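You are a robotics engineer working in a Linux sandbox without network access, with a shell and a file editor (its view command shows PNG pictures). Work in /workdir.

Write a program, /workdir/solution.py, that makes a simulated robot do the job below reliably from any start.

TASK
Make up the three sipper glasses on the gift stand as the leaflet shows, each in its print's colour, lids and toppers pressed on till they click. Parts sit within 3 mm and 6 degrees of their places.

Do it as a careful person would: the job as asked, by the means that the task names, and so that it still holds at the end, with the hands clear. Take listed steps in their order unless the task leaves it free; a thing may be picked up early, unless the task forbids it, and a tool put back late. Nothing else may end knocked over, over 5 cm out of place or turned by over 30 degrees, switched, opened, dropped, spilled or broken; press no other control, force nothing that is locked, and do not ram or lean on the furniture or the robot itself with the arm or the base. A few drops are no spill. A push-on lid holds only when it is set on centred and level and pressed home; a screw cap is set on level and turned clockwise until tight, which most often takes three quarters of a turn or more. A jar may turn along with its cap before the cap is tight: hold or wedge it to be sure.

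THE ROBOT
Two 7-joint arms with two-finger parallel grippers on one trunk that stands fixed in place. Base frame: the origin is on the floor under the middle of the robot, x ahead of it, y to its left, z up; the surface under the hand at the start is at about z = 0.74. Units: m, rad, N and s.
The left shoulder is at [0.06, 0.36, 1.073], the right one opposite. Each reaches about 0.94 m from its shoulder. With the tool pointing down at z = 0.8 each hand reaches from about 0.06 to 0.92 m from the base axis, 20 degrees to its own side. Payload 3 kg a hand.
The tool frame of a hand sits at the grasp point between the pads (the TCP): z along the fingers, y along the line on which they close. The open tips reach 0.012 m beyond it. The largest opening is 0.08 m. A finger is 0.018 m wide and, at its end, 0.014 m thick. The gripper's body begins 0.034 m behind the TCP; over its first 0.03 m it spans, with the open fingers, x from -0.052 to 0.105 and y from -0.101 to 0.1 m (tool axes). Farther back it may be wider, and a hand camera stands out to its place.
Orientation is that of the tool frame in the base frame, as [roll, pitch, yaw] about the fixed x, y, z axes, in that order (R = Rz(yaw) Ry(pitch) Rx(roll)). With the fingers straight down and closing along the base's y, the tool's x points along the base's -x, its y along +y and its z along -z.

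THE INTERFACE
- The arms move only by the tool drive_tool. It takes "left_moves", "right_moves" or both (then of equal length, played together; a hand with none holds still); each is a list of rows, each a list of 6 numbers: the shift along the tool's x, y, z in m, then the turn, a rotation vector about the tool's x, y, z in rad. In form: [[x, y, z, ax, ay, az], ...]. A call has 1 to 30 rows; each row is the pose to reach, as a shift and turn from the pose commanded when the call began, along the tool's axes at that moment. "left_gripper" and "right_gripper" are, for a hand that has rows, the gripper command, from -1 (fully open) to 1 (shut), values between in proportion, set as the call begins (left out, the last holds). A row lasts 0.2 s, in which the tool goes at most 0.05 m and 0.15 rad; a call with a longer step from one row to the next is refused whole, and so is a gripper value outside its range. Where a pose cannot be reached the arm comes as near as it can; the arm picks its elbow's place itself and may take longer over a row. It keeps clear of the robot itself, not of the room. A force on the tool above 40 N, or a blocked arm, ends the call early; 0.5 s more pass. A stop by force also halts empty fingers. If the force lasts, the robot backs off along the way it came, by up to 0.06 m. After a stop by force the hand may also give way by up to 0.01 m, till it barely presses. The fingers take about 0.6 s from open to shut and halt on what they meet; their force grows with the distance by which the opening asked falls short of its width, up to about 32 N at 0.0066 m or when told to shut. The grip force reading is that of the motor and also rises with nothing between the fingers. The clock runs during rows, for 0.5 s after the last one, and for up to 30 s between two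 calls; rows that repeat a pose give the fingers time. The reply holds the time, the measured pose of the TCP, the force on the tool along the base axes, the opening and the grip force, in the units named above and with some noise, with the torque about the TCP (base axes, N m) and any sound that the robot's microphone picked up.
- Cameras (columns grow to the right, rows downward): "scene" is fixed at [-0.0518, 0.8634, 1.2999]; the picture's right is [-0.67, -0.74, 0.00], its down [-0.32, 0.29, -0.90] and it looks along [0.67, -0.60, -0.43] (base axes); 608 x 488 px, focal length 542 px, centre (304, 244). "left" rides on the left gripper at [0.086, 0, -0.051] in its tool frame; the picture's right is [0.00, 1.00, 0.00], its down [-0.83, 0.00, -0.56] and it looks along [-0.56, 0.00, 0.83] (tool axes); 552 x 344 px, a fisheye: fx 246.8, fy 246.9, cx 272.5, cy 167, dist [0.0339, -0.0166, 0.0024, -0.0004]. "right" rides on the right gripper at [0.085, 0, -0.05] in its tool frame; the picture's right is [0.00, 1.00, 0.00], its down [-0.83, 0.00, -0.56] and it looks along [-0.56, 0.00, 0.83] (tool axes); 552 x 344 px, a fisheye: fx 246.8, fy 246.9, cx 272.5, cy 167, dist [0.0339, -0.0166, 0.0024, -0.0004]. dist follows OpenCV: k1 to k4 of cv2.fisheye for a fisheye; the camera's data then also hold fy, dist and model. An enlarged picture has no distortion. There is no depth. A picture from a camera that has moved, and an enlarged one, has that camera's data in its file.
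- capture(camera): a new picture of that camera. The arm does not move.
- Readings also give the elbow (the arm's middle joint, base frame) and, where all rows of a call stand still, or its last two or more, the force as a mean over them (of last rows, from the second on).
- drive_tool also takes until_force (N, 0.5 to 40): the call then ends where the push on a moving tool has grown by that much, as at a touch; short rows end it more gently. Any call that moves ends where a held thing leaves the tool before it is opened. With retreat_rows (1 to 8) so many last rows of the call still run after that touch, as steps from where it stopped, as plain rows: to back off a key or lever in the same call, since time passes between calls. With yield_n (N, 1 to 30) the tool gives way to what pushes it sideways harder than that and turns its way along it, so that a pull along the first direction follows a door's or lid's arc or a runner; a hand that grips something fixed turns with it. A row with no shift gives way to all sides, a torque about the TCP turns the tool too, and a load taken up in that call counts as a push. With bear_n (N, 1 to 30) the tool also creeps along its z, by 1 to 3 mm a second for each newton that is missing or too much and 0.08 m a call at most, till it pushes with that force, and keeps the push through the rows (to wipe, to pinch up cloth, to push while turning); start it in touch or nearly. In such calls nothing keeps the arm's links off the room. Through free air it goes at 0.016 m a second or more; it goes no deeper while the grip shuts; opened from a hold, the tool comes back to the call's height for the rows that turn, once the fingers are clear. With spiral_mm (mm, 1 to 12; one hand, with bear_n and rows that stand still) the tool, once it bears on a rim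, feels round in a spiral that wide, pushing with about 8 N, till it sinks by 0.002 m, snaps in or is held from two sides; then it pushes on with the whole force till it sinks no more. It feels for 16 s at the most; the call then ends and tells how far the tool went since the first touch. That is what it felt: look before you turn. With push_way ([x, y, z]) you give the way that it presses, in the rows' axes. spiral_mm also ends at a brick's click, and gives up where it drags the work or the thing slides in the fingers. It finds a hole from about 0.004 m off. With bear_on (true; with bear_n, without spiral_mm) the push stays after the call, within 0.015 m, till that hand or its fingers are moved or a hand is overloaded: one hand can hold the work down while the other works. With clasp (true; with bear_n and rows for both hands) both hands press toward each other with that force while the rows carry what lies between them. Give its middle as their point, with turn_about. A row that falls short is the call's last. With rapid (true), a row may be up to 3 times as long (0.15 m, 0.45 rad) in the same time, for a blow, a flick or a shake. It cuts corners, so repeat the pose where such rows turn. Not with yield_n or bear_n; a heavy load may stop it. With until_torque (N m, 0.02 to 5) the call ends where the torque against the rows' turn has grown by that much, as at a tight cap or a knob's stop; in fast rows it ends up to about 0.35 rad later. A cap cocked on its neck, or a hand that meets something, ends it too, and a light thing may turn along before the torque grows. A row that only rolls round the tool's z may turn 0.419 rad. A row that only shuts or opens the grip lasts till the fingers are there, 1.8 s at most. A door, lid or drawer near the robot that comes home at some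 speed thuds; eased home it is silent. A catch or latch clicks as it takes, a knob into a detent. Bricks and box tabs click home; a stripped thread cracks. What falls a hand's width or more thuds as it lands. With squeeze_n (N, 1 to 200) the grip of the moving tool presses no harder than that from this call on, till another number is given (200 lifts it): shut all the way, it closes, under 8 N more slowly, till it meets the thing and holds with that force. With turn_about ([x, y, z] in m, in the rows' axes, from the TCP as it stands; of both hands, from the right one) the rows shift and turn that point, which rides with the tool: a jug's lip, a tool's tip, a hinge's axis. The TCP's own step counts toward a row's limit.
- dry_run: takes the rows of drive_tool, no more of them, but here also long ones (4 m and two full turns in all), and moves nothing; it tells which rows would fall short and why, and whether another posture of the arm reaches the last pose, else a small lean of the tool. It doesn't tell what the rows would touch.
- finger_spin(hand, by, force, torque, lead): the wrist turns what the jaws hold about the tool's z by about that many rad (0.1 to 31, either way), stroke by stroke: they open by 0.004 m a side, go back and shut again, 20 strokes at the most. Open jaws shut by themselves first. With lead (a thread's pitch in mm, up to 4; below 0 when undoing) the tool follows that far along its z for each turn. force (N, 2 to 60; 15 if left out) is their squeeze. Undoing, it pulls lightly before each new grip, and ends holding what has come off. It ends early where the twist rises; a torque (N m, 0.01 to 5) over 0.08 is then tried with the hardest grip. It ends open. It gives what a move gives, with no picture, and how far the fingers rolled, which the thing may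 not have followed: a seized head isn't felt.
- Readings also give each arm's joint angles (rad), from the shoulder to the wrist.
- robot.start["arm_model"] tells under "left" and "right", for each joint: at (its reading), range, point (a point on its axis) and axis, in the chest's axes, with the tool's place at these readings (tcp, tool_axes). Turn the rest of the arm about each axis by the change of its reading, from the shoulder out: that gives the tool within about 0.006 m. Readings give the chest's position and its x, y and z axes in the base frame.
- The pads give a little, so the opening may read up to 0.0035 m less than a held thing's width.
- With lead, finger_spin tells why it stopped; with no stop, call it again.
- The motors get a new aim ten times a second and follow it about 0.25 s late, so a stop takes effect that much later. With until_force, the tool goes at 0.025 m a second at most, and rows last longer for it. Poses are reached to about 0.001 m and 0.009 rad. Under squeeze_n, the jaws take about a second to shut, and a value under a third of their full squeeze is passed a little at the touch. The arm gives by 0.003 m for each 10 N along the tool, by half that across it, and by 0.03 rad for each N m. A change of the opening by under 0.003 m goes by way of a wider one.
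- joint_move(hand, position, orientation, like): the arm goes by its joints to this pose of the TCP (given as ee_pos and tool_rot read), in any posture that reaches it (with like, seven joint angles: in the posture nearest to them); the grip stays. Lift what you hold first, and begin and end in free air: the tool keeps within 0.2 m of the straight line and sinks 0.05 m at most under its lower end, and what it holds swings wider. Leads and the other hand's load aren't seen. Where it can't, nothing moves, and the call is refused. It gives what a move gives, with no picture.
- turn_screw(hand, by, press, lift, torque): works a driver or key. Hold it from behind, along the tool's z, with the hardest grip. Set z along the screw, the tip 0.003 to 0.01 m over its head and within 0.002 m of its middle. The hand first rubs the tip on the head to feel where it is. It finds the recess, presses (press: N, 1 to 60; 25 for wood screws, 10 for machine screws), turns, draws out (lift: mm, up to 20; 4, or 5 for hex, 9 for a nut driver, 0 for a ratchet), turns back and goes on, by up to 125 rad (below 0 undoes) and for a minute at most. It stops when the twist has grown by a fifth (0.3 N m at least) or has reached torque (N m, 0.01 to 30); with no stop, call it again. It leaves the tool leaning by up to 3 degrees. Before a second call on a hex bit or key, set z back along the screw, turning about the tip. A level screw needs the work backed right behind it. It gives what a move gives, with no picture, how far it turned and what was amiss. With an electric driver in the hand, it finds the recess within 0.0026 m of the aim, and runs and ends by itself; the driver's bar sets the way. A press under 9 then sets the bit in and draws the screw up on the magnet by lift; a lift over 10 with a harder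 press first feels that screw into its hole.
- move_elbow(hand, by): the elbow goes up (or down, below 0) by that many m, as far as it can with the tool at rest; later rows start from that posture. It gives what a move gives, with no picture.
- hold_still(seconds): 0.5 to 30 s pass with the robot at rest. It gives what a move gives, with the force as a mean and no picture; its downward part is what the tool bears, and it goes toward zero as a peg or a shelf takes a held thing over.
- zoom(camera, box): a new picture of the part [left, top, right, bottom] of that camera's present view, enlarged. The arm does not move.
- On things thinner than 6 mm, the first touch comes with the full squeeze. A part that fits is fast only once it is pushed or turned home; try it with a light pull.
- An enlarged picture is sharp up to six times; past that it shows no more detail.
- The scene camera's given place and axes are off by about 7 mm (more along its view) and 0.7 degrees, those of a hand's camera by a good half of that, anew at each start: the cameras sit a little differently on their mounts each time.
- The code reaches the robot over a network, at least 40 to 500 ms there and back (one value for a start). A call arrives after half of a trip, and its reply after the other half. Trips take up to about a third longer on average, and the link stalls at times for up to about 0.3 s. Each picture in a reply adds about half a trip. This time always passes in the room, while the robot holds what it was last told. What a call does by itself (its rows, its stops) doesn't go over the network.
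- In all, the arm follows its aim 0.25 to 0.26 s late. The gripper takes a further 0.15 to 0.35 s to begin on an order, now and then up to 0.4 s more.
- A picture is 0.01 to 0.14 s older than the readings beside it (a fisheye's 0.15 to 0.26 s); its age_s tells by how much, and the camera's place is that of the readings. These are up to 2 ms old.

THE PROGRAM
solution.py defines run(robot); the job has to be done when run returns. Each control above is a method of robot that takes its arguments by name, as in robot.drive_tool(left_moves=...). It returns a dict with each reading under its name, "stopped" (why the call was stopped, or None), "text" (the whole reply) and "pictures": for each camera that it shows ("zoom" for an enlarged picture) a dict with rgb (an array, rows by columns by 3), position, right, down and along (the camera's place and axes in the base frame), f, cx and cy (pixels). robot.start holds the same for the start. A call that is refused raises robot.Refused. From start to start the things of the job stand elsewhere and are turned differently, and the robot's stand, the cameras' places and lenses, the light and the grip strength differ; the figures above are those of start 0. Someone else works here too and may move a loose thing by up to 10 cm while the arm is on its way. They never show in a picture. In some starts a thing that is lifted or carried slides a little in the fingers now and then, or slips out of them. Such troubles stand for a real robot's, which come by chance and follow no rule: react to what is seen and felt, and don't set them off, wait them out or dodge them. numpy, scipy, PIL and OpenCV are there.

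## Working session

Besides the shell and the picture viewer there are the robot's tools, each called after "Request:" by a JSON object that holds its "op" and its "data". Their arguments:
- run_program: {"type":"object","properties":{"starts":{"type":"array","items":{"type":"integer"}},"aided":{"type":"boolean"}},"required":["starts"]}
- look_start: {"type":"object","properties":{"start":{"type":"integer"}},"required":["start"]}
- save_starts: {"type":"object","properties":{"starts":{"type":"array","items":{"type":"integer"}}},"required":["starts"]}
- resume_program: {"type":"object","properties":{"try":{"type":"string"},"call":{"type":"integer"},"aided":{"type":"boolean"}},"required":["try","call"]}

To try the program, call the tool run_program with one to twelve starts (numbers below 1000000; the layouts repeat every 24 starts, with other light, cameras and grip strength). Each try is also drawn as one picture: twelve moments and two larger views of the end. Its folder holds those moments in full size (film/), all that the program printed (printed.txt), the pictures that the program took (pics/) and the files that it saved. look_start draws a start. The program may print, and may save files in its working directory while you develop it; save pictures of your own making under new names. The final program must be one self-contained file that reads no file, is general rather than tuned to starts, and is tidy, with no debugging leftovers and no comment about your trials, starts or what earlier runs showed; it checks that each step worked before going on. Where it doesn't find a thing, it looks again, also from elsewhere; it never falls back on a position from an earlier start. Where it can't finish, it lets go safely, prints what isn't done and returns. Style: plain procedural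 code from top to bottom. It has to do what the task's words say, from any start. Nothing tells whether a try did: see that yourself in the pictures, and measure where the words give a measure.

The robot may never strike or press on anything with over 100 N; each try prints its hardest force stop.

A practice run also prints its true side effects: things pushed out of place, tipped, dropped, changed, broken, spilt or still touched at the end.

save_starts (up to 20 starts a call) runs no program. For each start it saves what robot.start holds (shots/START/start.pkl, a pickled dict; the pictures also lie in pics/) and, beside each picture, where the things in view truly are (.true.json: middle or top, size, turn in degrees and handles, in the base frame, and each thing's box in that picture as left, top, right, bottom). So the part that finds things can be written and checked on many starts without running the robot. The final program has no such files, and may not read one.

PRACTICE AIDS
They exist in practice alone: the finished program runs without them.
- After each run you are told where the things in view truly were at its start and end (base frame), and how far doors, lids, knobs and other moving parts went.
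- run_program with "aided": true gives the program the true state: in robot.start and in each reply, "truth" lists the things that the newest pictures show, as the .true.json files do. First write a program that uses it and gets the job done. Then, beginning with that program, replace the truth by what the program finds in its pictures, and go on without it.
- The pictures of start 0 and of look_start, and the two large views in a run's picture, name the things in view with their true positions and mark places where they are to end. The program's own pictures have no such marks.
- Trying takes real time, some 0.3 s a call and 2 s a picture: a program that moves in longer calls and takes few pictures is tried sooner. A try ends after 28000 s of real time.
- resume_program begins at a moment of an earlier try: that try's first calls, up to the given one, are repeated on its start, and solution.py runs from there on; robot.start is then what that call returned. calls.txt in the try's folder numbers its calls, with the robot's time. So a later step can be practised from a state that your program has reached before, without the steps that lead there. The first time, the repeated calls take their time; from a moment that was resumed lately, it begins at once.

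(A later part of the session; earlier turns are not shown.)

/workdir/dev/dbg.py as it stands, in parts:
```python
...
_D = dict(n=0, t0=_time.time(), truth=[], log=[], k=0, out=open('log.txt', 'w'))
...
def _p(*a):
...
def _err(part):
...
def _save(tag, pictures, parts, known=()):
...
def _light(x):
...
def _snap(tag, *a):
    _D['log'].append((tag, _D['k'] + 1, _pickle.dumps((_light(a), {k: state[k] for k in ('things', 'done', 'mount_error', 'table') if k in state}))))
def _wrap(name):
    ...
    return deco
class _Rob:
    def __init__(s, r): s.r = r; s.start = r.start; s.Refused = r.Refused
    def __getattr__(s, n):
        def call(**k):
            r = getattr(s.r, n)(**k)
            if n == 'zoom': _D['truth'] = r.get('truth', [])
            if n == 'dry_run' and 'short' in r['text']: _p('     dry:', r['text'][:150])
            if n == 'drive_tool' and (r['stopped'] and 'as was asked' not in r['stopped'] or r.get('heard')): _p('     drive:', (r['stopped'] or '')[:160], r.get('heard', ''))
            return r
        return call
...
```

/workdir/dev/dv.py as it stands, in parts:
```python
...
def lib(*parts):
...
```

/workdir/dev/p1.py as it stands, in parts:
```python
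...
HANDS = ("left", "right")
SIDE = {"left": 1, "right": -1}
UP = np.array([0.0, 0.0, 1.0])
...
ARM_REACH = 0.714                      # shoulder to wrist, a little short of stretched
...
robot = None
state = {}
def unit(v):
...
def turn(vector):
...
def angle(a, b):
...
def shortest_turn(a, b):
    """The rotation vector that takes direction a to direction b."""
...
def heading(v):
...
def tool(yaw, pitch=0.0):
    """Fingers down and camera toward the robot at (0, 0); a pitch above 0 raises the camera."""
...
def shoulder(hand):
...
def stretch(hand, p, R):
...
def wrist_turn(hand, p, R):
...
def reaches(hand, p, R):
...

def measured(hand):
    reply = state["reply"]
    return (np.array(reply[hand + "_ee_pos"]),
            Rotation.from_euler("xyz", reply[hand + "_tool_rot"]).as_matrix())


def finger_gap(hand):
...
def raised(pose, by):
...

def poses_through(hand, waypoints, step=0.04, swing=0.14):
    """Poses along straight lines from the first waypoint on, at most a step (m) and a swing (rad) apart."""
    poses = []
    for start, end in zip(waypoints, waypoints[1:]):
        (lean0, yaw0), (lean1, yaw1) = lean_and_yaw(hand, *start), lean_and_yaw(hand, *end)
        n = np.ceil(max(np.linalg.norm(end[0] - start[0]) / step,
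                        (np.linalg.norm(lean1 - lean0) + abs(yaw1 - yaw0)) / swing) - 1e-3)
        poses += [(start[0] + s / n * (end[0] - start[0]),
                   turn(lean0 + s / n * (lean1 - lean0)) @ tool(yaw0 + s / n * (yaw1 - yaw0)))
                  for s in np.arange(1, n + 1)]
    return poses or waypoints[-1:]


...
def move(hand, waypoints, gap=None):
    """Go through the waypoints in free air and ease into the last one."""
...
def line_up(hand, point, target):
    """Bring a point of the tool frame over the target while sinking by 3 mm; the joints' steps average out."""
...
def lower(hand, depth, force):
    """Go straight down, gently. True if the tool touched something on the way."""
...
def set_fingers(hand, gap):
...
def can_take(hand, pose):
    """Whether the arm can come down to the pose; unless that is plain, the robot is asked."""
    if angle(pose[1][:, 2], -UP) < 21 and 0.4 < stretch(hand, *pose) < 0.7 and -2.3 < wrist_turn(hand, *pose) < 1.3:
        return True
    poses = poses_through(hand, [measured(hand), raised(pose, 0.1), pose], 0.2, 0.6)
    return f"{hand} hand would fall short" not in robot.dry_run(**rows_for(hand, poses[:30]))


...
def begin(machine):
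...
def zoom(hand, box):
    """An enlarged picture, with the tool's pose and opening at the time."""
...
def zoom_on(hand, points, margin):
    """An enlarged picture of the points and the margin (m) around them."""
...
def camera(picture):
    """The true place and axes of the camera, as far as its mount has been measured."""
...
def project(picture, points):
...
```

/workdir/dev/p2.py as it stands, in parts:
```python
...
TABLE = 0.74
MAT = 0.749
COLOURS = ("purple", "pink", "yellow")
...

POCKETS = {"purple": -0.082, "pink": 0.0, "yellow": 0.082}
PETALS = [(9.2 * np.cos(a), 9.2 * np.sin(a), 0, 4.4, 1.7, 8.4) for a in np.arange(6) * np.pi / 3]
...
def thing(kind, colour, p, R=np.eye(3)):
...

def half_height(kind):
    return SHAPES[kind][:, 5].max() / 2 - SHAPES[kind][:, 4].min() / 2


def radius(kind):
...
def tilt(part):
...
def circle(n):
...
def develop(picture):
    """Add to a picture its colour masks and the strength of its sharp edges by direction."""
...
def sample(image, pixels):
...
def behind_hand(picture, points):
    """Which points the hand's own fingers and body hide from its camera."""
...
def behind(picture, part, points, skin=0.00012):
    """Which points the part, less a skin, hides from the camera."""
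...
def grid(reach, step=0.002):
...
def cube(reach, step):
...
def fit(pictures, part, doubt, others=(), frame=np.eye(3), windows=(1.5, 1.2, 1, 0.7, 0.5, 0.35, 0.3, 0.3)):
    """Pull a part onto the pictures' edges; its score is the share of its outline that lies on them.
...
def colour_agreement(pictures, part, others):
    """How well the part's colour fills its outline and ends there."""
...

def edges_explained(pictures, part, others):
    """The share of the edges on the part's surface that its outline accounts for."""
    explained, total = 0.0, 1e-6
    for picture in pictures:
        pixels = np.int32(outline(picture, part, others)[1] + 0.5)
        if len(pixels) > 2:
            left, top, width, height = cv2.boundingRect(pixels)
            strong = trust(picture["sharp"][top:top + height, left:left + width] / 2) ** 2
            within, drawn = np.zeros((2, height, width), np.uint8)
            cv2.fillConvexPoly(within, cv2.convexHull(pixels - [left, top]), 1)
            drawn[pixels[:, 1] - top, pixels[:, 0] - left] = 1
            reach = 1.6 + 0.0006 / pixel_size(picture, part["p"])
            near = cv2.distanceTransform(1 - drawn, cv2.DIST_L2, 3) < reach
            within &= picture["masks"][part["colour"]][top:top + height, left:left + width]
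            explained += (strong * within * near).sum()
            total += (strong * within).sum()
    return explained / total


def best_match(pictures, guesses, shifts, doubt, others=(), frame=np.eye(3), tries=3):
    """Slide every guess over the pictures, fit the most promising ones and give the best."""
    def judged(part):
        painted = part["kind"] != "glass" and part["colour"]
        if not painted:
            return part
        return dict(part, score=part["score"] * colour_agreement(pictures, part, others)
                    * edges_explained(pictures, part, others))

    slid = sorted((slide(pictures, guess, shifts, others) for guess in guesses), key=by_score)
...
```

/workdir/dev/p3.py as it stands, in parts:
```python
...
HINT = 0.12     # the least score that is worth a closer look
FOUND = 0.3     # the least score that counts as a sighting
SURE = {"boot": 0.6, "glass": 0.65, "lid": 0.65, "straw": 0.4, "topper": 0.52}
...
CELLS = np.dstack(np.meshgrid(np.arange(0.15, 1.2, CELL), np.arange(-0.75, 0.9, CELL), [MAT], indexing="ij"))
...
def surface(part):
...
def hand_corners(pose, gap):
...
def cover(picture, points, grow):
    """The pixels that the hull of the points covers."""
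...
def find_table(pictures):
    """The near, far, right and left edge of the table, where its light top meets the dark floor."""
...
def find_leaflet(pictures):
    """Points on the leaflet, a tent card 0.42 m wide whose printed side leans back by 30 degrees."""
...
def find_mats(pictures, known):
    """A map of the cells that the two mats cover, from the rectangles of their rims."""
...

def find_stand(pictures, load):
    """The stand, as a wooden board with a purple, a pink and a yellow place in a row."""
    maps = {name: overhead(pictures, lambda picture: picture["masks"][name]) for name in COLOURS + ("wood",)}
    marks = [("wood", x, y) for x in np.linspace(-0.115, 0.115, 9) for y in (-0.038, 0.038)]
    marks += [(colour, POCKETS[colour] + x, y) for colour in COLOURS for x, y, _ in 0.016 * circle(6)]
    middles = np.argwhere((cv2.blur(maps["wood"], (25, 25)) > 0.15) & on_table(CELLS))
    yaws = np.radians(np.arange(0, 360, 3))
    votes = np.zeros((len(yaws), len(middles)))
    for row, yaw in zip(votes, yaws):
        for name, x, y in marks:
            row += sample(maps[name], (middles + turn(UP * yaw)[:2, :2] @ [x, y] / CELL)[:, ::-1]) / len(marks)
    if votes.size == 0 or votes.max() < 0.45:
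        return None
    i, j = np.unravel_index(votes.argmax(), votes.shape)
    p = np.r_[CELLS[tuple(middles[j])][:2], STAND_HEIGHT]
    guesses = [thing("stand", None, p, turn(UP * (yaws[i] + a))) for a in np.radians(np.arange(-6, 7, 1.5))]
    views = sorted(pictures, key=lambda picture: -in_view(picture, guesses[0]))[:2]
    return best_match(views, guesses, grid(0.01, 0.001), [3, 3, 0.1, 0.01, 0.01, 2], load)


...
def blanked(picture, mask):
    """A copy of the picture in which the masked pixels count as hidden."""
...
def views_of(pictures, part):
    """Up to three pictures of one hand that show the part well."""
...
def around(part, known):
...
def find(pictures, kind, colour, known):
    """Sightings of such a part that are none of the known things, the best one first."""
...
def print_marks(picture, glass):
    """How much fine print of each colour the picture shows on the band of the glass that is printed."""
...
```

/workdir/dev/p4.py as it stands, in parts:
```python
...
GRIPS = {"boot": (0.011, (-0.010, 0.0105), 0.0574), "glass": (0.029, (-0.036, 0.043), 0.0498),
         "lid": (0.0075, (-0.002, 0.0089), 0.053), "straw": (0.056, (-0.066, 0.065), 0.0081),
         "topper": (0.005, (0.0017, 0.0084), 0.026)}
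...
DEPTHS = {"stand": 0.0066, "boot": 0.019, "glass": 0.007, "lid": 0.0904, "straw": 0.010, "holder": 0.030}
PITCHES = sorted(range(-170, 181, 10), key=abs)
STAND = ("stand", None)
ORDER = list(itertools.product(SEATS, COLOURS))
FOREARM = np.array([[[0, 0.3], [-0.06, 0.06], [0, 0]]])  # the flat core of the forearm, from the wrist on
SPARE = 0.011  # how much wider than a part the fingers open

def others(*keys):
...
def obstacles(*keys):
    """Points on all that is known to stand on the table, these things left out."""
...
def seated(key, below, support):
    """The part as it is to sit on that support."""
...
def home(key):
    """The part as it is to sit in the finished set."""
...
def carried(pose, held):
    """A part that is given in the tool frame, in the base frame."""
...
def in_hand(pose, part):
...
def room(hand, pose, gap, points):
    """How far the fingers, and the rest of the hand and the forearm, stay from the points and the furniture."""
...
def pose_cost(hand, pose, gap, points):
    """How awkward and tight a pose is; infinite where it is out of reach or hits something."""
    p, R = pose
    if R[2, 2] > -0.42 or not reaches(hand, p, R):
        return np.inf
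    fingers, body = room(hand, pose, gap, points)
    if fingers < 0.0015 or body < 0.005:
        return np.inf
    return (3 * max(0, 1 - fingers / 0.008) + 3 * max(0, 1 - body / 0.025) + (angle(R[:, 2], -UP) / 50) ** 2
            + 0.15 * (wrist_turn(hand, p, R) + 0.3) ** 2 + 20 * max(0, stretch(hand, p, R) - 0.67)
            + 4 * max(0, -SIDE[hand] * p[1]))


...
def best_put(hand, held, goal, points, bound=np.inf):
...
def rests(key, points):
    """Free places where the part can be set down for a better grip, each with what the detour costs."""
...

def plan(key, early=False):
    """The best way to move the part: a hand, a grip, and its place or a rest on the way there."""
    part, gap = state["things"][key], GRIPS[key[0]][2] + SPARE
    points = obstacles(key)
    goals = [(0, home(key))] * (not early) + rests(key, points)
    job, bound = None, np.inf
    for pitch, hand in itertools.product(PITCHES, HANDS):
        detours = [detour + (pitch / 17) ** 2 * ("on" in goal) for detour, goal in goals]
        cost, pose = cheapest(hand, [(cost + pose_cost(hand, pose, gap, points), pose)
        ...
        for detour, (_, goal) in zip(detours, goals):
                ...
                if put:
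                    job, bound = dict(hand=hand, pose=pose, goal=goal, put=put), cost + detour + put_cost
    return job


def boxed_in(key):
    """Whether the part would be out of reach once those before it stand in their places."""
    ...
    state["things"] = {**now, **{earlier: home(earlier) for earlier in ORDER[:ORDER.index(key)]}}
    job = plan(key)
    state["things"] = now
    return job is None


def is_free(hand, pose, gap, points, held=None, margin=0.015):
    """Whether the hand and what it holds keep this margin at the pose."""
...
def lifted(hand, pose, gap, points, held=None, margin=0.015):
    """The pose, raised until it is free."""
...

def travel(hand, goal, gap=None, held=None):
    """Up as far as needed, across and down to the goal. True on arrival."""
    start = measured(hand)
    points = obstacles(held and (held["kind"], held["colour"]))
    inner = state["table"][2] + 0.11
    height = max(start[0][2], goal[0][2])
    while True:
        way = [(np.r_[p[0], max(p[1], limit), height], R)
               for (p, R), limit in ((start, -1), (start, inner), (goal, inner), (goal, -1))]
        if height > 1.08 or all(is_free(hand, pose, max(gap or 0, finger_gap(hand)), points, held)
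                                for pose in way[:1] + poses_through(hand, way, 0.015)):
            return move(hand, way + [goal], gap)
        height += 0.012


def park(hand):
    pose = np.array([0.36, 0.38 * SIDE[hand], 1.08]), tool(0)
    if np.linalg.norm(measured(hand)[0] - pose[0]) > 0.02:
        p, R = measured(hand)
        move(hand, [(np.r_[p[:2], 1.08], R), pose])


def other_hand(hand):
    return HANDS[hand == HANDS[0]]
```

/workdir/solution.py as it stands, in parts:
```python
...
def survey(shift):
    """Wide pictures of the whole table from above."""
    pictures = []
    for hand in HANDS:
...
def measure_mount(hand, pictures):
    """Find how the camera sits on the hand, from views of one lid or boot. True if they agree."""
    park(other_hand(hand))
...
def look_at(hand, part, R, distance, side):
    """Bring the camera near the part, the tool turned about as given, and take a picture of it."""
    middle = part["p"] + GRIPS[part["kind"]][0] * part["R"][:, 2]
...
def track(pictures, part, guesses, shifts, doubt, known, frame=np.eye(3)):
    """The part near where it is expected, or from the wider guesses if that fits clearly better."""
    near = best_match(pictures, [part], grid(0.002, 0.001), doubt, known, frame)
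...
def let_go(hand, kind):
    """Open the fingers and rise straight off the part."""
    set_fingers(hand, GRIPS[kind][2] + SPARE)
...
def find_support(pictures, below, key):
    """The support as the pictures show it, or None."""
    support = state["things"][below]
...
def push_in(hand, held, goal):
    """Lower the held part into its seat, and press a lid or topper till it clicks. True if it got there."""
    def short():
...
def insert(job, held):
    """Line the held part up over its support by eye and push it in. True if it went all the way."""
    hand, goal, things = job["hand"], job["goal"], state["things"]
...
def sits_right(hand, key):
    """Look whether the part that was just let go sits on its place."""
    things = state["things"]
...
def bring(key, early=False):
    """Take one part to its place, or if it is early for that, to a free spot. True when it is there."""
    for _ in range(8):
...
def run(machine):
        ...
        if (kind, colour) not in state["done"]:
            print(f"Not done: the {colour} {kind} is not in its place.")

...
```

```bash
cd /workdir; mkdir -p old/v15; cp dev/p?.py dev/dbg.py old/v15/; python3 - <<'P'
import re
def sub(f,a,b):
    s=open(f).read(); assert s.count(a)==1,(f,a,s.count(a)); open(f,'w').write(s.replace(a,b))
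# ---- p1
sub('dev/p1.py','''def measured(hand):''','''def within_reach(hand, p, R):
    """The pose, drawn in toward the shoulder as far as the arm needs."""
    while stretch(hand, p, R) > ARM_REACH:
        p = p + 0.002 * unit((shoulder(hand) - p) * [1, 1, 0])
    return p, R


def measured(hand):''')
sub('dev/p1.py','''        p, R = measured(hand)
        if reply["stopped"] or np.linalg.norm(p - batch[-1][0]) > 0.015 or np.trace(R.T @ batch[-1][1]) < 2.99:
            return False
        if poses:
            poses[:1] = poses_through(hand, [(p, R), poses[0]])
    return True
''','''        if reply["stopped"] or not is_near(measured(hand), batch[-1], 0.06 if poses else 0.015, 6):
            return False
        if poses:
            poses[:1] = poses_through(hand, [measured(hand), poses[0]])
    return True
''')
sub('dev/p1.py','''def poses_through(''','''def is_near(pose, other, distance, degrees):
    return (np.linalg.norm(pose[0] - other[0]) < distance
            and np.trace(pose[1].T @ other[1]) > 1 + 2 * np.cos(np.radians(degrees)))


def poses_through(''')
sub('dev/p1.py','''    if angle(pose[1][:, 2], -UP) < 21 and 0.4 < stretch(hand, *pose) < 0.7 and -2.3 < wrist_turn(hand, *pose) < 1.3:
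        return True
''','''    if (angle(pose[1][:, 2], -UP) < 21 and 0.4 < stretch(hand, *pose) < 0.7 and -2.3 < wrist_turn(hand, *pose) < 1.3
            and SIDE[hand] * pose[0][1] > -0.1):
        return True
''')
# ---- p2
sub('dev/p2.py','''def edges_explained(''','''def straw_paint(pictures, straw, height, others):
    """How much of a straw's colour shows at this height on its axis; a half where that can't be seen."""
    axis, painted = straw["R"][:, 2], [[0.5]]
    for picture in pictures:
        place = camera(picture)[0]
        facing = unit(np.cross(axis, np.cross(place - straw["p"], axis)))
        points = straw["p"] + radius("straw") * facing + (height + np.linspace(-0.0015, 0.0015, 9))[:, None] * axis
        shown = (sample(picture["clear"], project(picture, points)) > 0.99) & ~behind_hand(picture, points)
        for other in others:
            beyond = 0.15 * (other["colour"] == straw["colour"] and other["kind"] not in ("glass", "holder"))
            shown &= ~behind(picture, other, points + beyond * unit(points - place), -0.001)
        painted.append(sample(picture["masks"][straw["colour"]], project(picture, points))[shown])
    return np.concatenate(painted).mean()


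def edges_explained(''')
sub('dev/p2.py','''        painted = part["kind"] != "glass" and part["colour"]
        if not painted:
            return part
        return dict(part, score=part["score"] * colour_agreement(pictures, part, others)
                    * edges_explained(pictures, part, others))
''','''        if part["kind"] == "glass" or not part["colour"]:
            return part
        score = part["score"] * colour_agreement(pictures, part, others) * edges_explained(pictures, part, others)
        runs_on = part["kind"] == "straw" and straw_paint(pictures, part, -half_height("straw") - 0.006, others) > 0.7
        return dict(part, score=score / 2 if runs_on else score)
''')
sub('dev/p2.py','''POCKETS = {''','''BAND = 0.048  # the height of a straw's white band over its middle
POCKETS = {''')
sub('dev/p2.py','''def half_height(kind):''','''def flipped(part):
    return dict(part, R=part["R"] @ turn([np.pi, 0, 0]))


def half_height(kind):''')
# ---- p4
sub('dev/p4.py','''            + 4 * max(0, -SIDE[hand] * p[1]))''','''            + 4 * max(0, -SIDE[hand] * p[1]) + 3 * sum(is_near(pose, tried, 0.02, 20) for tried in state["failed"]))''')
sub('dev/p4.py','''def plan(key, early=False):
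    """The best way to move the part: a hand, a grip, and its place or a rest on the way there."""
''','''def plans(key, early=False, hands=HANDS):
    """Ever better ways to move the part: a hand, a grip, and its place or a rest on the way there."""
''')
sub('dev/p4.py','''    job, bound = None, np.inf
    for pitch, hand in itertools.product(PITCHES, HANDS):''','''    bound = np.inf
    for pitch, hand in itertools.product(PITCHES, hands):''')
sub('dev/p4.py','''                    job, bound = dict(hand=hand, pose=pose, goal=goal, put=put), cost + detour + put_cost
    return job
''','''                    bound = cost + detour + put_cost
                    yield dict(key=key, hand=hand, pose=pose, goal=goal, put=put)


def plan(key, early, hands):
    return [None, *plans(key, early, hands)][-1]
''')
sub('dev/p4.py','''    job = plan(key)
''','''    job = next(plans(key), None)
''')
s=open('dev/p4.py').read()
i=s.index('def travel(')
s=s[:i]+'''def travel(hand, goal, gap=None, held=None):
    """Up as far as needed, across and down to the goal. True on arrival."""
    start = measured(hand)
    points = obstacles(held and (held["kind"], held["colour"]))
    inner = state["table"][2] + 0.11
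    height = max(start[0][2], goal[0][2])
    while True:
        way = [within_reach(hand, np.r_[p[0], max(p[1], limit), height], R)
               for (p, R), limit in ((start, -1), (start, inner), (goal, inner), (goal, -1))]
        if height > 1.08 or all(is_free(hand, within_reach(hand, *pose), max(gap or 0, finger_gap(hand)), points, held)
                                for pose in way[:1] + poses_through(hand, way, 0.015)):
            return move(hand, way, gap) and (is_near(way[-1], goal, 0.001, 1) or move(hand, [goal]))
        height += 0.012


def rise(hand):
    p, R = measured(hand)
    return [raised((p, R), np.clip(HIGH - p[2], 0, 0.1)), within_reach(hand, np.r_[p[:2], HIGH], R)]


def park(*hands):
    for hand in hands:
        pose = np.array([0.36, 0.38 * SIDE[hand], HIGH]), tool(0)
        if not is_near(measured(hand), pose, 0.02, 10):
            move(hand, rise(hand) + [pose])


def other_hand(hand):
    return HANDS[hand == HANDS[0]]
'''
s=s.replace("height > 1.08","height > HIGH").replace("SPARE = 0.011  #","HIGH = 1.08    # at this height the hand clears all that is on the table\nSPARE = 0.011  #")
open('dev/p4.py','w').write(s)
P
cat > dev/p5.py <<'P'
# ------------------------------------------------------------------ looking around

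SURVEY = {"left": (0.12, 0.36, 0.58), "right": (-0.05, -0.27)}
# Yaw and pitch (degrees), height of the tool and the target's place in the picture (degrees right, down).
MOUNT_VIEWS = [(-80, 0, 0.93, 0, 5), (-40, 0, 0.93, 28, -25), (-20, -15, 0.95, 0, 0), (0, 20, 1.08, 0, 0),
               (0, 28, 0.93, 0, 5), (40, 0, 0.93, -28, -25), (40, 0, 1.08, 25, -15), (80, 0, 0.93, 0, 5)]


def survey(shift):
    """Wide pictures of the whole table from above."""
    pictures = []
    for hand in HANDS:
        park(other_hand(hand))
        move(hand, rise(hand), gap=0)
        for x, pitch, ys in ((0.68 - shift, 3, SURVEY[hand]), (0.5 - shift, 15, SURVEY[hand][::-1])):
            for y in ys:
                move(hand, [(np.array([x, y - SIDE[hand] * shift, HIGH]), tool(0, pitch))])
                pictures.append(develop(zoom(hand, [142, 0, 402, 260])))
    return pictures


def leaning_out(hand, p, R):
    """The orientation, leaning ever farther so as to reach out to the point."""
    across = np.cross(unit((p - shoulder(hand)) * [1, 1, 0]), UP)
    return [turn(across * lean) @ R for lean in np.radians(range(0, 50, 8))]


def go_to_view(hand, poses, gap, margin):
    """Take the first of the poses that the arm can get to, raised as far as it needs room. True if there is one."""
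    points = obstacles()
    for pose in poses:
        pose = lifted(hand, pose, gap, points, margin=margin)
        if (reaches(hand, *pose) and is_free(hand, pose, gap, points) and can_take(hand, pose)
                and travel(hand, pose, gap)):
            return True
    return False


def measure_mount(hand, target):
    """Find how the camera sits on the hand, from views of one lid or boot. True if they agree."""
    park(other_hand(hand))
    offset, axes = state["mount"][hand]
    sightings = []
    for yaw, pitch, height, right, down in MOUNT_VIEWS:
        poses = []
        for R in leaning_out(hand, target["p"], tool(heading(target["p"] - shoulder(hand)) + np.radians(yaw), pitch)):
            way = R @ axes @ np.r_[np.tan(np.radians([right, down])), 1]
            poses.append((target["p"] + way * (height + (R @ offset)[2] - target["p"][2]) / way[2] - R @ offset, R))
        if go_to_view(hand, poses, 0, 0.03):
            picture = develop(zoom_on(hand, target["p"], 0.055))
            part = best_match([picture], [target], grid(0.026, 0.0015), [6, 6, 6, 5, 5, 5])
            part = fit([picture], part, [20, 20, 20, 5, 5, 5])
            if part["score"] > 0.5:
                place, view = camera(picture)
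                sightings.append((picture, (part["p"] - place) @ view))

    def misfit(x):
        state["mount_error"][hand] = x[:6]
        rows = [x[:3] / 0.006, x[3:6] / 0.01, (x[8:] - target["p"][2]) / 0.01]
        for picture, q in sightings:
            place, view = camera(picture)
            miss = (x[6:] - place) @ view - q
            along = miss @ unit(q)
            rows += [(miss - along * unit(q)) / 0.0002, [along / 0.003]]
        return np.concatenate(rows)

    result = least_squares(misfit, np.r_[np.zeros(6), target["p"]], loss="soft_l1", x_scale=1e-3)
    agreed = len(sightings) >= 7 and np.percentile(abs(misfit(result.x)), 90) < 3
    state["mount_error"][hand] = result.x[:6] * agreed
    return agreed


def measure_mounts():
    """Measure the cameras' mounts that are still unknown, on the handiest targets first. True if one was."""
    targets = [part for part in others() if part["kind"] in ("lid", "boot") and part["score"] > FOUND]
    unknown = [hand for hand in HANDS if not state["mount_error"][hand].any()]
    return any([any(measure_mount(hand, target) for target in sorted(targets, key=lambda part: (
        np.linalg.norm(part["p"][:2] - [0.52, 0.2 * SIDE[hand]]) + tilt(part) / 200))[:4]) for hand in unknown])


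def look_at(hand, part, R, distance, side):
    """Bring the camera near the part, the tool turned about as given, and take a picture of it."""
    middle = part["p"] + GRIPS[part["kind"]][0] * part["R"][:, 2]
    poses = [(middle + UP * distance / 2 - leaning @ [0, sign * side, distance / 2], leaning)
             for leaning in leaning_out(hand, middle, R) for sign in (1, -1)]
    go_to_view(hand, poses, max(GRIPS[part["kind"]][2] + SPARE, 0.04), 0.015)
    return develop(zoom_on(hand, surface(part)[::9], 0.022))


def track(pictures, part, guesses, shifts, doubt, known, frame=np.eye(3)):
    """The part near where it is expected, or from the wider guesses if that fits clearly better."""
    near = best_match(pictures, [part], grid(0.002, 0.001), doubt, known, frame)
    far = best_match(pictures, guesses, shifts, doubt, known, frame)
    return far if far["score"] > 1.15 * near["score"] else near


def examine(hand, part, R, known):
    """Look at a part from two sides. Gives it as measured (or None) and the pictures."""
    park(other_hand(hand))
    kind, doubt = part["kind"], [3, 3, 3, 5, 5, 5]
    pictures = [look_at(hand, part, R, distance, side) for distance, side in ((0.11, 0.07), (0.07, 0))]
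    rolls = np.radians(range(0, 60, 10) if kind == "topper" else [0])
    guesses = [dict(part, R=part["R"] @ turn(UP * roll)) for roll in rolls]
    if kind != "glass" or tilt(part) > 45:
        guesses += [flipped(guess) for guess in guesses]
    found = [best_match(pictures, guesses, cube(0.006, 0.0015), doubt, around(part, known))]
    if found[0]["score"] < SURE[kind]:
        found += [other for other in find(pictures, kind, part["colour"], known)
                  if kind != "glass" or np.linalg.norm(other["p"] - part["p"]) < 0.045]
    best = min(found, key=by_score)
    known = around(best, known)
    if kind == "straw" and straw_paint(pictures, best, BAND, known) > straw_paint(pictures, best, -BAND, known):
        best = flipped(best)
    best = dict(fit(pictures, best, doubt, known), score=best["score"])
    still = fit(pictures[-1:], best, [0.5] * 6, known)["score"] > FOUND
    return (best if best["score"] > FOUND and still else None), pictures


def note(key, part):
    """Keep a part's pose in mind; a straw that stands on the table does so in a holder."""
    state["things"][key] = part
    foot = part["p"] - UP * half_height("straw")
    if key[0] == "straw" and abs(part["R"][2, 2]) > 0.99 and foot[2] < MAT + 0.006:
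        state["things"]["holder", key[1]] = thing("holder", None, foot + UP * half_height("holder"))


def follow_stand(pictures):
    """If the stand has been moved, find it again and move what is on it along."""
    things = state["things"]
    stand, load = things[STAND], [things[key] for key in state["done"]]
    guesses = [dict(stand, R=turn(UP * yaw) @ stand["R"]) for yaw in np.radians(range(-30, 31, 2))]
    now = track(views_of(pictures, stand), stand, guesses, grid(0.11, 0.002), [3, 3, 0.1, 0.01, 0.01, 2], load)
    if not is_near((now["p"], now["R"]), (stand["p"], stand["R"]), 0.005, 2):
        for key in state["done"] | {STAND}:
            things[key] = carried((now["p"], now["R"]), in_hand((stand["p"], stand["R"]), things[key]))


def find_painted(pictures):
    """Find the furniture, the stand and the coloured parts that are not on it yet."""
    things, done = state["things"], state["done"]
    state["leaflet"] = np.zeros((0, 3))
    state["table"] = find_table(pictures)
    state["leaflet"] = find_leaflet(pictures)
    loose = [key for key in itertools.product(("lid", "boot", "straw", "topper"), COLOURS) if key not in done]
    for key in loose + [STAND] * (not done):
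        things.pop(key, None)
    if done:
        follow_stand(pictures)
    elif stand := find_stand(pictures):
        things[STAND] = stand
    for key in loose:
        known = [part for part in others() if part["kind"] != "glass" or "on" in part]
        for part in find(pictures, *key, known)[:1]:
            note(key, part)


def identify_glasses(pictures, colours):
    """Find the glasses of these colours and tell them apart by the colours of their prints."""
    things = state["things"]
    hints = find(pictures, "glass", None, others())
    glasses, evidence = [], []
    things.update({("hint", i): hint for i, hint in enumerate(hints) if hint["score"] > FOUND})
    for hint in hints:
        if len(glasses) == len(colours) or any(np.linalg.norm(hint["p"] - glass["p"]) < 0.045 for glass in glasses):
            continue
        hand = min(HANDS, key=lambda hand: np.linalg.norm(hint["p"] - shoulder(hand)))
        known = [part for key, part in things.items() if key[0] != "hint"] + glasses
        glass, views = examine(hand, hint, tool(heading(hint["p"] - shoulder(hand))), known)
        if glass:
            glasses.append(glass)
            evidence.append(sum(print_marks(view, glass) for view in views))
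    for key in [key for key in things if key[0] == "hint"]:
        del things[key]
    if len(glasses) == len(colours):
        order = max(itertools.permutations(colours), key=lambda order: sum(
            np.log(marks[COLOURS.index(colour)] + 30) for marks, colour in zip(evidence, order)))
        things.update({("glass", colour): dict(glass, colour=colour) for glass, colour in zip(glasses, order)})


def find_glasses(pictures):
    """Check that the known loose glasses are where they were, and look for the others."""
    things = state["things"]
    for key in [key for key in things if key[0] == "glass" and key not in state["done"]]:
        seen = best_match(views_of(pictures, things[key]), [things[key]], cube(0.003, 0.0015), [2] * 6)
        if seen["score"] < 0.7 * things[key]["score"]:
            del things[key]
    missing = [colour for colour in COLOURS if ("glass", colour) not in things]
    if missing:
        identify_glasses(pictures, missing)


def look_around():
    """Survey the table and take stock, from other places again if something is missing. True if nothing is."""
    for shift in (0, 0.06, 0.12):
        pictures = survey(shift)
        find_painted(pictures)
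        if measure_mounts():
            find_painted(pictures)
        state["mats"] = find_mats(pictures, others())
        find_glasses(pictures)
        if all(key in state["things"] for key in ORDER + [STAND]):
            return True
    return False


# ------------------------------------------------------------------ handling a part

def holds(job):
    return abs(finger_gap(job["hand"]) - GRIPS[job["key"][0]][2] + 0.001) < 0.0035


def let_go(job):
    """Open the fingers and rise straight off the part."""
    set_fingers(job["hand"], GRIPS[job["key"][0]][2] + SPARE)
    move(job["hand"], [raised(measured(job["hand"]), 0.035)])


def approach(key, early):
    """Choose a hand for the part, measure the part with that hand's camera and plan the job. None if that fails."""
    hands = list(HANDS)
    while hands:
        park(*HANDS)
        job = plan(key, early, hands)
        part = job and examine(job["hand"], state["things"][key], job["pose"][1], others(key))[0]
        if part is None:
            return None
        note(key, part)
        hands.remove(job["hand"])
        job = plan(key, early, [job["hand"]])
        if job:
            return job
    return None


def grip(job):
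    """Come down on the part and shut the fingers. True if they hold it; the job then tells how."""
    hand, pose, part = job["hand"], job["pose"], state["things"][job["key"]]
    gap = GRIPS[part["kind"]][2] + SPARE
    above = raised(pose, surface(part)[:, 2].max() - hand_corners(pose, gap)[:6, :, 2].min() + 0.008)
    if not (travel(hand, above, gap) and move(hand, [above])):
        return False
    if lower(hand, measured(hand)[0][2] - pose[0][2], 3):
        move(hand, [raised(measured(hand), 0.001)])
    if measured(hand)[0][2] < pose[0][2] + 0.004:
        set_fingers(hand, 0)
    held = job["held"] = in_hand(measured(hand), part)
    held["p"][1] = 0
    held["R"] = turn(shortest_turn(held["R"][:, 2], held["R"][:, 2] * [1, 0, 1])) @ held["R"]
    return holds(job)


def check_grip(job, also=()):
    """Measure how the part sits in the fingers now. Gives the picture with the part left out."""
    held, pose = job["held"], measured(job["hand"])
    part = carried(pose, held)
    picture = develop(zoom_on(job["hand"], np.vstack([surface(part)[::9], *also]), 0.008))
    rolls = np.radians([0, -20, 20] if held["kind"] == "topper" else [0])
    swings = np.radians(np.arange(-24, 25, 2 if held["kind"] in ("straw", "glass") else 6))
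    guesses = [carried((pose[0], pose[1] @ turn([0, swing, 0])), dict(held, R=held["R"] @ turn(UP * roll)))
               for swing in swings for roll in rolls]
    shifts = grid(0.008, 0.001)[:, [0, 2, 1]] * [held["kind"] != "straw", 1, 1]
    doubt = [0.4 if held["kind"] == "straw" else 1.5, 0.7, 2, 1.5, 3, 6]
    alike = [other for other in others(job["key"]) if other["colour"] == held["colour"] and other["kind"] != "glass"]
    part = track([picture], part, guesses, shifts @ pose[1].T, doubt, around(part, alike), pose[1])
    if part["score"] > HINT:
        job["held"] = in_hand(pose, part)
    return blanked(picture, cover(picture, surface(part), 0.001))


def set_down(job):
    """Stand or lay the held part on a free spot of the table. True if it got there."""
    hand, key = job["hand"], job["key"]
    for height in (0.03, 0.016):
        pose = best_put(hand, job["held"], job["goal"], obstacles(key))[1]
        if not (pose and travel(hand, raised(pose, height), held=job["held"]) and holds(job)):
            return False
        check_grip(job)
    lower(hand, 0.021, 2.5)
    state["things"][key] = carried(measured(hand), job["held"])
    return holds(job)


def find_support(pictures, below, key):
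    """The support as the pictures show it, or None."""
    support = state["things"][below]
    doubt = [3, 3, 2, 0.2, 0.2, 1] if below == STAND else [3, 3, 2, 1, 1, 0.1]
    support = track(pictures, support, [support], cube(0.008, 0.001), doubt, around(support, others(below, key)))
    return support if support["score"] > 0.8 * FOUND else None


def push_in(job):
    """Lower the held part into its seat, and press a lid or topper till it clicks. True if it got there."""
    hand, held, goal = job["hand"], job["held"], job["goal"]

    def short():
        return carried(measured(hand), held)["p"][2] - goal["p"][2]

    line_up(hand, held["p"] - half_height(held["kind"]) * held["R"][:, 2], goal["mouth"])
    state["heard"] = ""
    touched = lower(hand, short() + 0.006, 3)
    if held["kind"] not in ("lid", "topper"):
        return touched and abs(short()) < 0.0035
    if "snap" not in state["heard"] and short() < DEPTHS[goal["on"][0]] - 0.002:
        lower(hand, short() + 0.008, 15)
    return "snap" in state["heard"]


def insert(job):
    """Line the held part up over its support by eye and push it in. True if it went all the way."""
    hand, key, below, things = job["hand"], job["key"], job["goal"]["on"], state["things"]
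    pictures = []
    for attempt in range(10):
        held, points = job["held"], obstacles(key)
        pose = best_put(hand, held, job["goal"], points)[1]
        if pose is None:
            return False
        over = raised(pose, DEPTHS[below[0]] + 0.006)
        if attempt == 0:
            views = [lifted(hand, (over[0] + over[1] @ [-0.03, side, 0], over[1]), finger_gap(hand), points, held)
                     for side in (0.035, -0.035)]
            view = min(views, key=lambda view: view[0][2] + stretch(hand, *view) / 10)
            arrived = travel(hand, within_reach(hand, *view), held=held)
        elif attempt == 1 or not is_near(measured(hand), over, 0.15, 9):
            arrived = travel(hand, over, held=held)
        else:
            arrived = move(hand, [raised(measured(hand), max(0, over[0][2] - measured(hand)[0][2])), over])
        if not (arrived and holds(job)):
            return False
        pictures = pictures[:1] + [check_grip(job, [job["goal"]["mouth"] + 0.03 * circle(8)])]
        support = find_support(pictures, below, key)
        if support is None:
            return False
        things[below] = support
        job["goal"] = seated(key, below, support)
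        if attempt > 0 and tilt(carried(measured(hand), job["held"])) < 2 and push_in(job):
            things[key] = job["goal"]
            return holds(job)
    return False


def deliver(job):
    return insert(job) if "on" in job["goal"] else set_down(job)


def put_aside(job):
    """Set a part that did not get to its place, and is still held, down where it does no harm."""
    for _, job["goal"] in sorted(rests(job["key"], obstacles(job["key"])), key=lambda rest: rest[0]):
        if not holds(job) or deliver(job):
            return
    lower(job["hand"], measured(job["hand"])[0][2] - TABLE, 2.5)


def sits_right(job):
    """Look whether the part that was just let go sits on its place."""
    hand, key, goal = job["hand"], job["key"], job["goal"]

    def at_home(part):
        return part and part["score"] > FOUND and np.linalg.norm(part["p"] - goal["p"]) < 0.003 and tilt(part) < 5

    move(hand, [raised(measured(hand), 0.02)])
    picture = develop(zoom_on(hand, surface(goal)[::9], 0.015))
    seen = track([picture], goal, [goal], grid(0.008, 0.001), [2, 2, 1, 3, 3, 3], around(goal, others(key)))
    if not at_home(seen):
        seen = examine(hand, goal, measured(hand)[1], others(key))[0]
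    state["things"][key] = seen or goal
    return at_home(seen)


def bring(key, early=False):
    """Take one part to its place, or if it is early for that, to a free spot. True when it is there."""
    state["failed"] = []
    for _ in range(8):
        job = state["job"] = approach(key, early)
        if job:
            gripped = grip(job)
            arrived = gripped and deliver(job)
            if gripped and not arrived:
                put_aside(job)
            let_go(job)
            if arrived and (early or job["goal"].get("on") == home(key)["on"] and sits_right(job)):
                return True
            if arrived:
                continue
            state["failed"].append(job["put"] if gripped else job["pose"])
        if not look_around():
            return False
    return False


def make_up_glasses():
    """The leaflet's steps in their order; a part that a step would box in is moved out of the way before it."""
    for number, key in enumerate(ORDER):
        if key[1] == COLOURS[0]:
            for later in ORDER[number + 1:]:
                park(*HANDS)
                if boxed_in(later):
                    bring(later, early=True)
        if not bring(key):
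            return
        state["done"].add(key)


def run(machine):
    begin(machine)
    state.update(things={}, done=set(), failed=[], job=None, mats=np.zeros(CELLS.shape[:2]))
    try:
        if look_around():
            make_up_glasses()
    except robot.Refused as refusal:
        print(f"The robot refused a call: {refusal}")
        if state["job"] and "held" in state["job"]:
            put_aside(state["job"])
            let_go(state["job"])
    park(*HANDS)
    for kind, colour in ORDER:
        if (kind, colour) not in state["done"]:
            print(f"Not done: the {colour} {kind} is not in its place.")
P
python3 - <<'P'
def sub(f,a,b):
    s=open(f).read(); assert s.count(a)==1,(f,a,s.count(a)); open(f,'w').write(s.replace(a,b))
sub('/workdir/dev/p3.py','def find_stand(pictures, load):','def find_stand(pictures):')
sub('/workdir/dev/p3.py','[3, 3, 0.1, 0.01, 0.01, 2], load)','[3, 3, 0.1, 0.01, 0.01, 2])')
s=open('/workdir/dev/dbg.py').read()
i=s.index('class _Rob:')
s=s[:i]+'''def _watch(truth):
    cur = _D.get('key')
    for t in truth:
        if 'glass' == t['name'].split()[-1] or 'centre' not in t: continue
        old = _D.setdefault('seen', {}).get(t['name'])
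        twins = sum(u['name'] == t['name'] for u in truth) > 1 or 'holder' in t['name']
        if old is not None and not twins and np.linalg.norm(np.subtract(old['centre'], t['centre'])) > 0.004:
            mine = any(t['name'].startswith(k[1]) and t['name'].endswith(k[0]) for k in _D.get('touched', []))
            if not mine: _p('!! TRUTH moved', t['name'], old['centre'], '>', t['centre'], t['tilt'])
        _D['seen'][t['name']] = t
class _Rob:
    def __init__(s, r): s.r = r; s.start = r.start; s.Refused = r.Refused
    def __getattr__(s, n):
        def call(**k):
            r = getattr(s.r, n)(**k)
            if n == 'zoom': _D['truth'] = r.get('truth', []); _watch(_D['truth'])
            if n == 'dry_run': _D['dry'] = _D.get('dry', 0) + 1
            if n == 'drive_tool' and (r['stopped'] and 'as was asked' not in r['stopped'] or r.get('heard', 'snap') != 'snap'): _p('!! drive:', (r['stopped'] or '')[:160], r.get('heard', ''))
            return r
        return call
@_wrap('zoom')
def _(g, *a):
    pic = g(*a); pic['n'] = _D['n']; pic['truth'] = _D['truth']; _D['n'] += 1; _D['log'].append(('pic', pic['n'], _light(pic))); return pic
@_wrap('move')
def _(g, hand, way, *a, **k):
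    r = g(hand, way, *a, **k)
    if not r: _p('!! move failed', hand, way[-1][0].round(3), measured(hand)[0].round(3), 'gap', finger_gap(hand), state['reply']['text'][:0])
    return r
@_wrap('go_to_view')
def _(g, *a):
    r = g(*a)
    if not r: _p('!! no view')
    return r
_ls = least_squares
def least_squares(f, x, **k):
    r = _ls(f, x, **k); _D['res'] = abs(f(r.x)); _D['x'] = r.x; return r
@_wrap('measure_mount')
def _(g, hand, target):
    r = g(hand, target); e = _D['x']
    _p('mount' if r else '!! mount', hand, r, (e[:3] * 1000).round(1), np.degrees(e[3:6]).round(2), 'n', (len(_D['res']) - 7) // 4, 'res', np.percentile(_D['res'], [50, 90, 100]).round(1), _err(dict(target, p=e[6:])), target['p'].round(2)); return r
@_wrap('find_painted')
def _(g, pictures):
    _snap('stock', pictures); g(pictures)
@_wrap('find_glasses')
def _(g, pictures):
    _snap('glasses', pictures); g(pictures); miss = [k for k in ORDER if k not in state['things']]
    _p('!! stock' if miss or _D.get('key') else 'stock', np.array(state['table']), 'missing', miss, ' '.join('%s%s:%d%s' % (k[0][0], (k[1] or '-')[:2], 100 * v.get('score', 0), '/%d' % tilt(v) if tilt(v) > 8 else '') for k, v in state['things'].items() if k not in state['done'] and k[0] != 'holder'))
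@_wrap('print_marks')
def _(g, *a):
    r = g(*a); _p('   marks', r.round()); return r
@_wrap('examine')
def _(g, hand, part, R, known):
    r = g(hand, part, R, known); _snap('examine', r[1], part, known, r[0]); far = r[0] is None or np.linalg.norm(r[0]['p'] - part['p']) > 0.008
    _p('!! examine' if far else '  examine', hand, _err(r[0]), 'moved %.1f' % (1000 * np.linalg.norm(r[0]['p'] - part['p'])) if r[0] else '', _save('examine', r[1], [r[0] or part], around(part, known))); return r
def _desc(h, P):
    return '%d/%d' % (np.degrees(wrist_turn(h, *P)), angle(P[1][:, 2], -UP) * np.sign(P[1][2, 0]))
@_wrap('approach')
def _(g, key, early):
    _D['key'] = key; _p('PICK', key, 'early' * early); _snap('pick', key); job = g(key, early)
    if not job: _p('!! no job', key)
    return job
@_wrap('grip')
def _(g, job):
    _D.setdefault('touched', []).append(job['key']); _snap('job', job); r = g(job); h = job['hand']
    _p('  picked' if r else '!! pick failed', job['key'], h, _desc(h, job['pose']), '>', _desc(h, job['put']), job['goal'].get('on', 'rest%d' % tilt(job['goal'])), 'gap', finger_gap(h), 'off', ((measured(h)[0] - job['pose'][0]) * 1000).round(1), 'held', (job['held']['p'] * 1000).round(1) if 'held' in job else '')
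    return r
@_wrap('check_grip')
def _(g, job, *a):
    held = job['held']; pic = g(job, *a); new = job['held']; _snap('grip', pic, held, new); part = carried(measured(job['hand']), new)
    odd = new is held or np.linalg.norm(new['p'] - held['p']) > 0.003 or angle(new['R'][:, 2], held['R'][:, 2]) > 3
    _p('!! grip' if odd else '  grip', _err(part), 'shift', ((new['p'] - held['p']) * 1000).round(1), 'turn %.1f' % angle(new['R'][:, 2], held['R'][:, 2]), _save('grip', [dict(pic, clear=pic['clear'] * 0 + 1)], [part])); return pic
@_wrap('find_support')
def _(g, pictures, below, key):
    old = state['things'][below]; _snap('support', pictures, below, key); r = g(pictures, below, key)
    _p('  support' if r and np.linalg.norm(r['p'] - old['p']) < 0.005 else '!! support', _err(r), 'shift', ((r['p'] - old['p']) * 1000).round(1) if r else '', _save('support', pictures, [r or old], around(old, others(below, key)))); return r
@_wrap('push_in')
def _(g, job):
    r = g(job); c = carried(measured(job['hand']), job['held'])
    _p('  PUSH' if r else '!! PUSH', job['key'], r, ((c['p'] - job['goal']['p']) * 1000).round(1), state['heard'], state['reply'][job['hand'] + '_ft_force']); return r
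@_wrap('set_down')
def _(g, job):
    r = g(job); c = carried(measured(job['hand']), job['held']); _p('!  set down', job['key'], r, 'tilt', int(tilt(job['goal'])), ((c['p'] - job['goal']['p']) * 1000).round(1)); return r
@_wrap('put_aside')
def _(g, job):
    _p('!! put aside', job['key'], 'holds', holds(job)); _snap('aside', job); g(job)
@_wrap('sits_right')
def _(g, job):
    r = g(job); new = state['things'][job['key']]
    _p('  sits' if r else '!! sits', bool(r), _err(new), 'off', ((new['p'] - job['goal']['p']) * 1000).round(1)); return r
@_wrap('run')
def _(g, machine):
    try: g(_Rob(machine))
    except Exception: print(_tb.format_exc()[-700:]); _p('!!', _tb.format_exc())
    _p('!  END', len(state['done']), 'pics', _D['n'], 'dry', _D.get('dry'))
    _pickle.dump(dict(log=_D['log'], state={k: v for k, v in state.items() if k not in ('reply',)}), open('log.pkl', 'wb'))
'''
open('/workdir/dev/dbg.py','w').write(s)
P
cd /workdir; ./mk dbg
cat > dev/lint.py <<'P'
import ast,sys,builtins,re
src=open('/workdir/solution.py').read().split('# ---- development')[0]
t=ast.parse(src)
defs={n.name for n in t.body if isinstance(n,ast.FunctionDef)}|{x.id for n in t.body if isinstance(n,ast.Assign) for tg in n.targets for x in ast.walk(tg) if isinstance(x,ast.Name)}
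imps={(a.asname or a.name) for n in t.body if isinstance(n,(ast.Import,ast.ImportFrom)) for a in n.names}
used={x.id for x in ast.walk(t) if isinstance(x,ast.Name) and isinstance(x.ctx,ast.Load)}
print('unused',(defs|imps)-used)
for f in t.body:
    if isinstance(f,ast.FunctionDef):
        loc={x.id for x in ast.walk(f) if isinstance(x,ast.Name) and not isinstance(x.ctx,ast.Load)}|{x.arg for x in ast.walk(f) if isinstance(x,ast.arg)}|{x.name for x in ast.walk(f) if isinstance(x,(ast.FunctionDef,ast.ExceptHandler))}
        ld={x.id for x in ast.walk(f) if isinstance(x,ast.Name) and isinstance(x.ctx,ast.Load)}
        und=ld-loc-defs-imps-set(dir(builtins))
        if und: print('undefined',f.name,und)
        sh=(loc-{f.name})&defs-{'robot'}
        if sh: print('shadows',f.name,sh)
        un=loc-ld-{f.name,'_'}-{x.name for x in ast.walk(f) if isinstance(x,ast.FunctionDef)}
        if un: print('unused local',f.name,un)
print('long',[i+1 for i,l in enumerate(src.split('\n')) if len(l)>120],'lines',src.count('\n'))
P
python3 dev/lint.py; python3 --version
```

```text
1663 solution.py
unused {'in_frame', 'run'}
shadows zoom_on {'around'}
shadows outline {'others'}
shadows slide {'others'}
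shadows edge_offsets {'others'}
shadows fit {'others'}
shadows colour_agreement {'others'}
shadows straw_paint {'others'}
shadows edges_explained {'others'}
shadows best_match {'others'}
shadows find_table {'rise'}
unused local find_stand {'row'}
shadows print_marks {'around'}
long [] lines 1531
Python 3.13.15
```

```bash
cd /workdir; ls runs/015_start2/pics | head -8; cat > dev/rp.py <<'P'
"""replay helper: r=Run('015_start2'); tag,args=r.snap(51)"""
from dv import *
from PIL import Image
class Run:
    def __init__(s,name,g=None):
        s.g=g or lib('p1','p2','p3','p4','p5'); s.dir=f'/workdir/runs/{name}/'
        d=pickle.load(open(s.dir+'log.pkl','rb')); s.log=d['log']; s.state=d['state']
        s.files=sorted(glob.glob(s.dir+'pics/*zoom*.png'),key=lambda f:int(os.path.basename(f).split('_')[0]))
        s.g['state'].clear(); s.g['state'].update(s.state); s.g['state'].setdefault('failed',[])
        s.g['can_take']=lambda *a:True
    def pic(s,p):
        return s.g['develop'](dict(p,rgb=np.array(Image.open(s.files[p['n']]).convert('RGB'))))
    def full(s,x):
        if isinstance(x,dict) and 'axes' in x and 'n' in x: return s.pic(x)
        if isinstance(x,(list,tuple)): return type(x)(map(s.full,x))
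        return x
    def snaps(s,tag): return [e for e in s.log if e[0]==tag]
    def use(s,e):
        a,st=pickle.loads(e[2]); s.g['state'].update(st); return s.full(a)
    def snap(s,tag,k): return s.use([e for e in s.log if e[0]==tag and e[1]==k][-1])
P
cat > /tmp/t.py <<'P'
from rp import *
for name in ('015_start2','015_start4'):
    r=Run(name); g=r.g; G=type('G',(),g)
    for e in r.snaps('examine'):
        a=pickle.loads(e[2])[0]
        if a[1]['kind']!='straw' or not a[3]: continue
        pics,part,known,res=r.use(e); kn=g['around'](res,known)
        print(name,e[1],'tilt',round(g['tilt'](res)),[round(float(g['straw_paint'](pics,res,h,kn)),2) for h in (.048,-.048,-.072)])
    for e in r.snaps('grip'):
        a=pickle.loads(e[2])[0]
        if a[1]['kind'] not in('straw','topper','lid'): continue
        pic,held,res=r.use(e)
        g['zoom_on']=lambda *a:pic; g['measured']=lambda h:pic['pose']
        job=dict(hand=pic['hand'],held=held,key=(held['kind'],held['colour'])); t=time.time()
        g['check_grip'](job); n=job['held']
        print(e[1],held['kind'],'old %.2f new %.2f'%(res.get('score',0),n.get('score',0)),((n['p']-res['p'])*1000).round(1),round(g['angle'](n['R'][:,2],res['R'][:,2]),1),'%.1fs'%(time.time()-t))
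P
./py /tmp/t.py
```

```text
000_left.json
000_left.png
000_right.json
000_right.png
000_scene.json
000_scene.png
005_zoom.json
005_zoom.png
015_start2 50 tilt 0 [0.03, 0.5, 0.5]
015_start2 56 tilt 5 [0.03, 0.5, 0.5]
015_start2 61 tilt 0 [0.03, 0.5, 0.5]
015_start2 66 tilt 180 [0.5, 0.03, 0.93]
015_start2 67 tilt 0 [0.03, 0.5, 0.5]
36 lid old 0.43 new 0.43 [0. 0. 0.] 0.0 0.1s
38 lid old 0.39 new 0.39 [0. 0. 0.] 0.0 0.2s
41 lid old 0.48 new 0.48 [0. 0. 0.] 0.0 0.1s
43 lid old 0.50 new 0.50 [0. 0. 0.] 0.0 0.2s
46 lid old 0.62 new 0.62 [0. 0. 0.] 0.0 0.2s
48 lid old 0.69 new 0.69 [0. 0. 0.] 0.0 0.2s
51 straw old 0.21 new 0.55 [23.5 -1.6 -8.1] 22.7 0.2s
53 straw old 0.21 new 0.21 [0. 0. 0.] 0.0 0.2s
57 straw old 0.37 new 0.37 [0. 0. 0.] 0.0 0.2s
59 straw old 0.30 new 0.34 [0. 0. 0.] 0.0 0.2s
62 straw old 0.34 new 0.34 [0. 0. 0.] 0.0 0.2s
64 straw old 0.27 new 0.31 [0. 0. 0.] 0.0 0.2s
68 straw old 0.22 new 0.22 [0. 0. 0.] 0.0 0.2s
70 straw old 0.18 new 0.20 [0. 0. 0.] 0.0 0.2s
73 topper old 0.37 new 0.37 [0. 0. 0.] 0.0 0.4s
75 topper old 0.38 new 0.38 [0. 0. 0.] 0.0 0.4s
78 topper old 0.30 new 0.30 [0. 0. 0.] 0.0 0.4s
80 topper old 0.33 new 0.33 [0. 0. 0.] 0.0 0.4s
84 topper old 0.41 new 0.41 [0. 0. 0.] 0.0 0.4s
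86 topper old 0.42 new 0.43 [0. 0. 0.] 0.0 0.4s
015_start4 57 tilt 180 [0.5, 0.12, 0.7]
015_start4 58 tilt 180 [0.5, 0.03, 0.86]
015_start4 59 tilt 180 [0.5, 0.03, 0.81]
015_start4 60 tilt 180 [0.5, 0.03, 0.87]
015_start4 61 tilt 0 [0.03, 0.5, 0.5]
015_start4 66 tilt 0 [0.16, 0.5, 0.5]
015_start4 71 tilt 180 [0.5, 0.03, 0.97]
015_start4 72 tilt 0 [0.03, 0.5, 0.5]
41 lid old 0.63 new 0.63 [0. 0. 0.] 0.0 0.1s
43 lid old 0.65 new 0.65 [0. 0. 0.] 0.0 0.2s
45 lid old 0.66 new 0.66 [0. 0. 0.] 0.0 0.2s
48 lid old 0.59 new 0.59 [0. 0. 0.] 0.0 0.2s
50 lid old 0.59 new 0.59 [0. 0. 0.] 0.0 0.2s
53 lid old 0.49 new 0.49 [0. 0. 0.] 0.0 0.1s
55 lid old 0.51 new 0.51 [0. 0. 0.] 0.0 0.1s
62 straw old 0.20 new 0.20 [0. 0. 0.] 0.0 0.2s
64 straw old 0.16 new 0.18 [0. 0. 0.] 0.0 0.2s
67 straw old 0.34 new 0.34 [0. 0. 0.] 0.0 0.2s
69 straw old 0.26 new 0.29 [0. 0. 0.] 0.0 0.2s
73 straw old 0.28 new 0.28 [0. 0. 0.] 0.0 0.2s
75 straw old 0.25 new 0.28 [0. 0. 0.] 0.0 0.2s
78 topper old 0.49 new 0.49 [0. 0. 0.] 0.0 0.4s
80 topper old 0.50 new 0.50 [0. 0. 0.] 0.0 0.4s
85 topper old 0.49 new 0.49 [0. 0. 0.] 0.0 0.4s
87 topper old 0.53 new 0.53 [0. 0. 0.] 0.0 0.4s
93 topper old 0.39 new 0.39 [0. 0. 0.] 0.0 0.4s
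95 topper old 0.42 new 0.43 [0. 0. 0.] 0.0 0.4s
```

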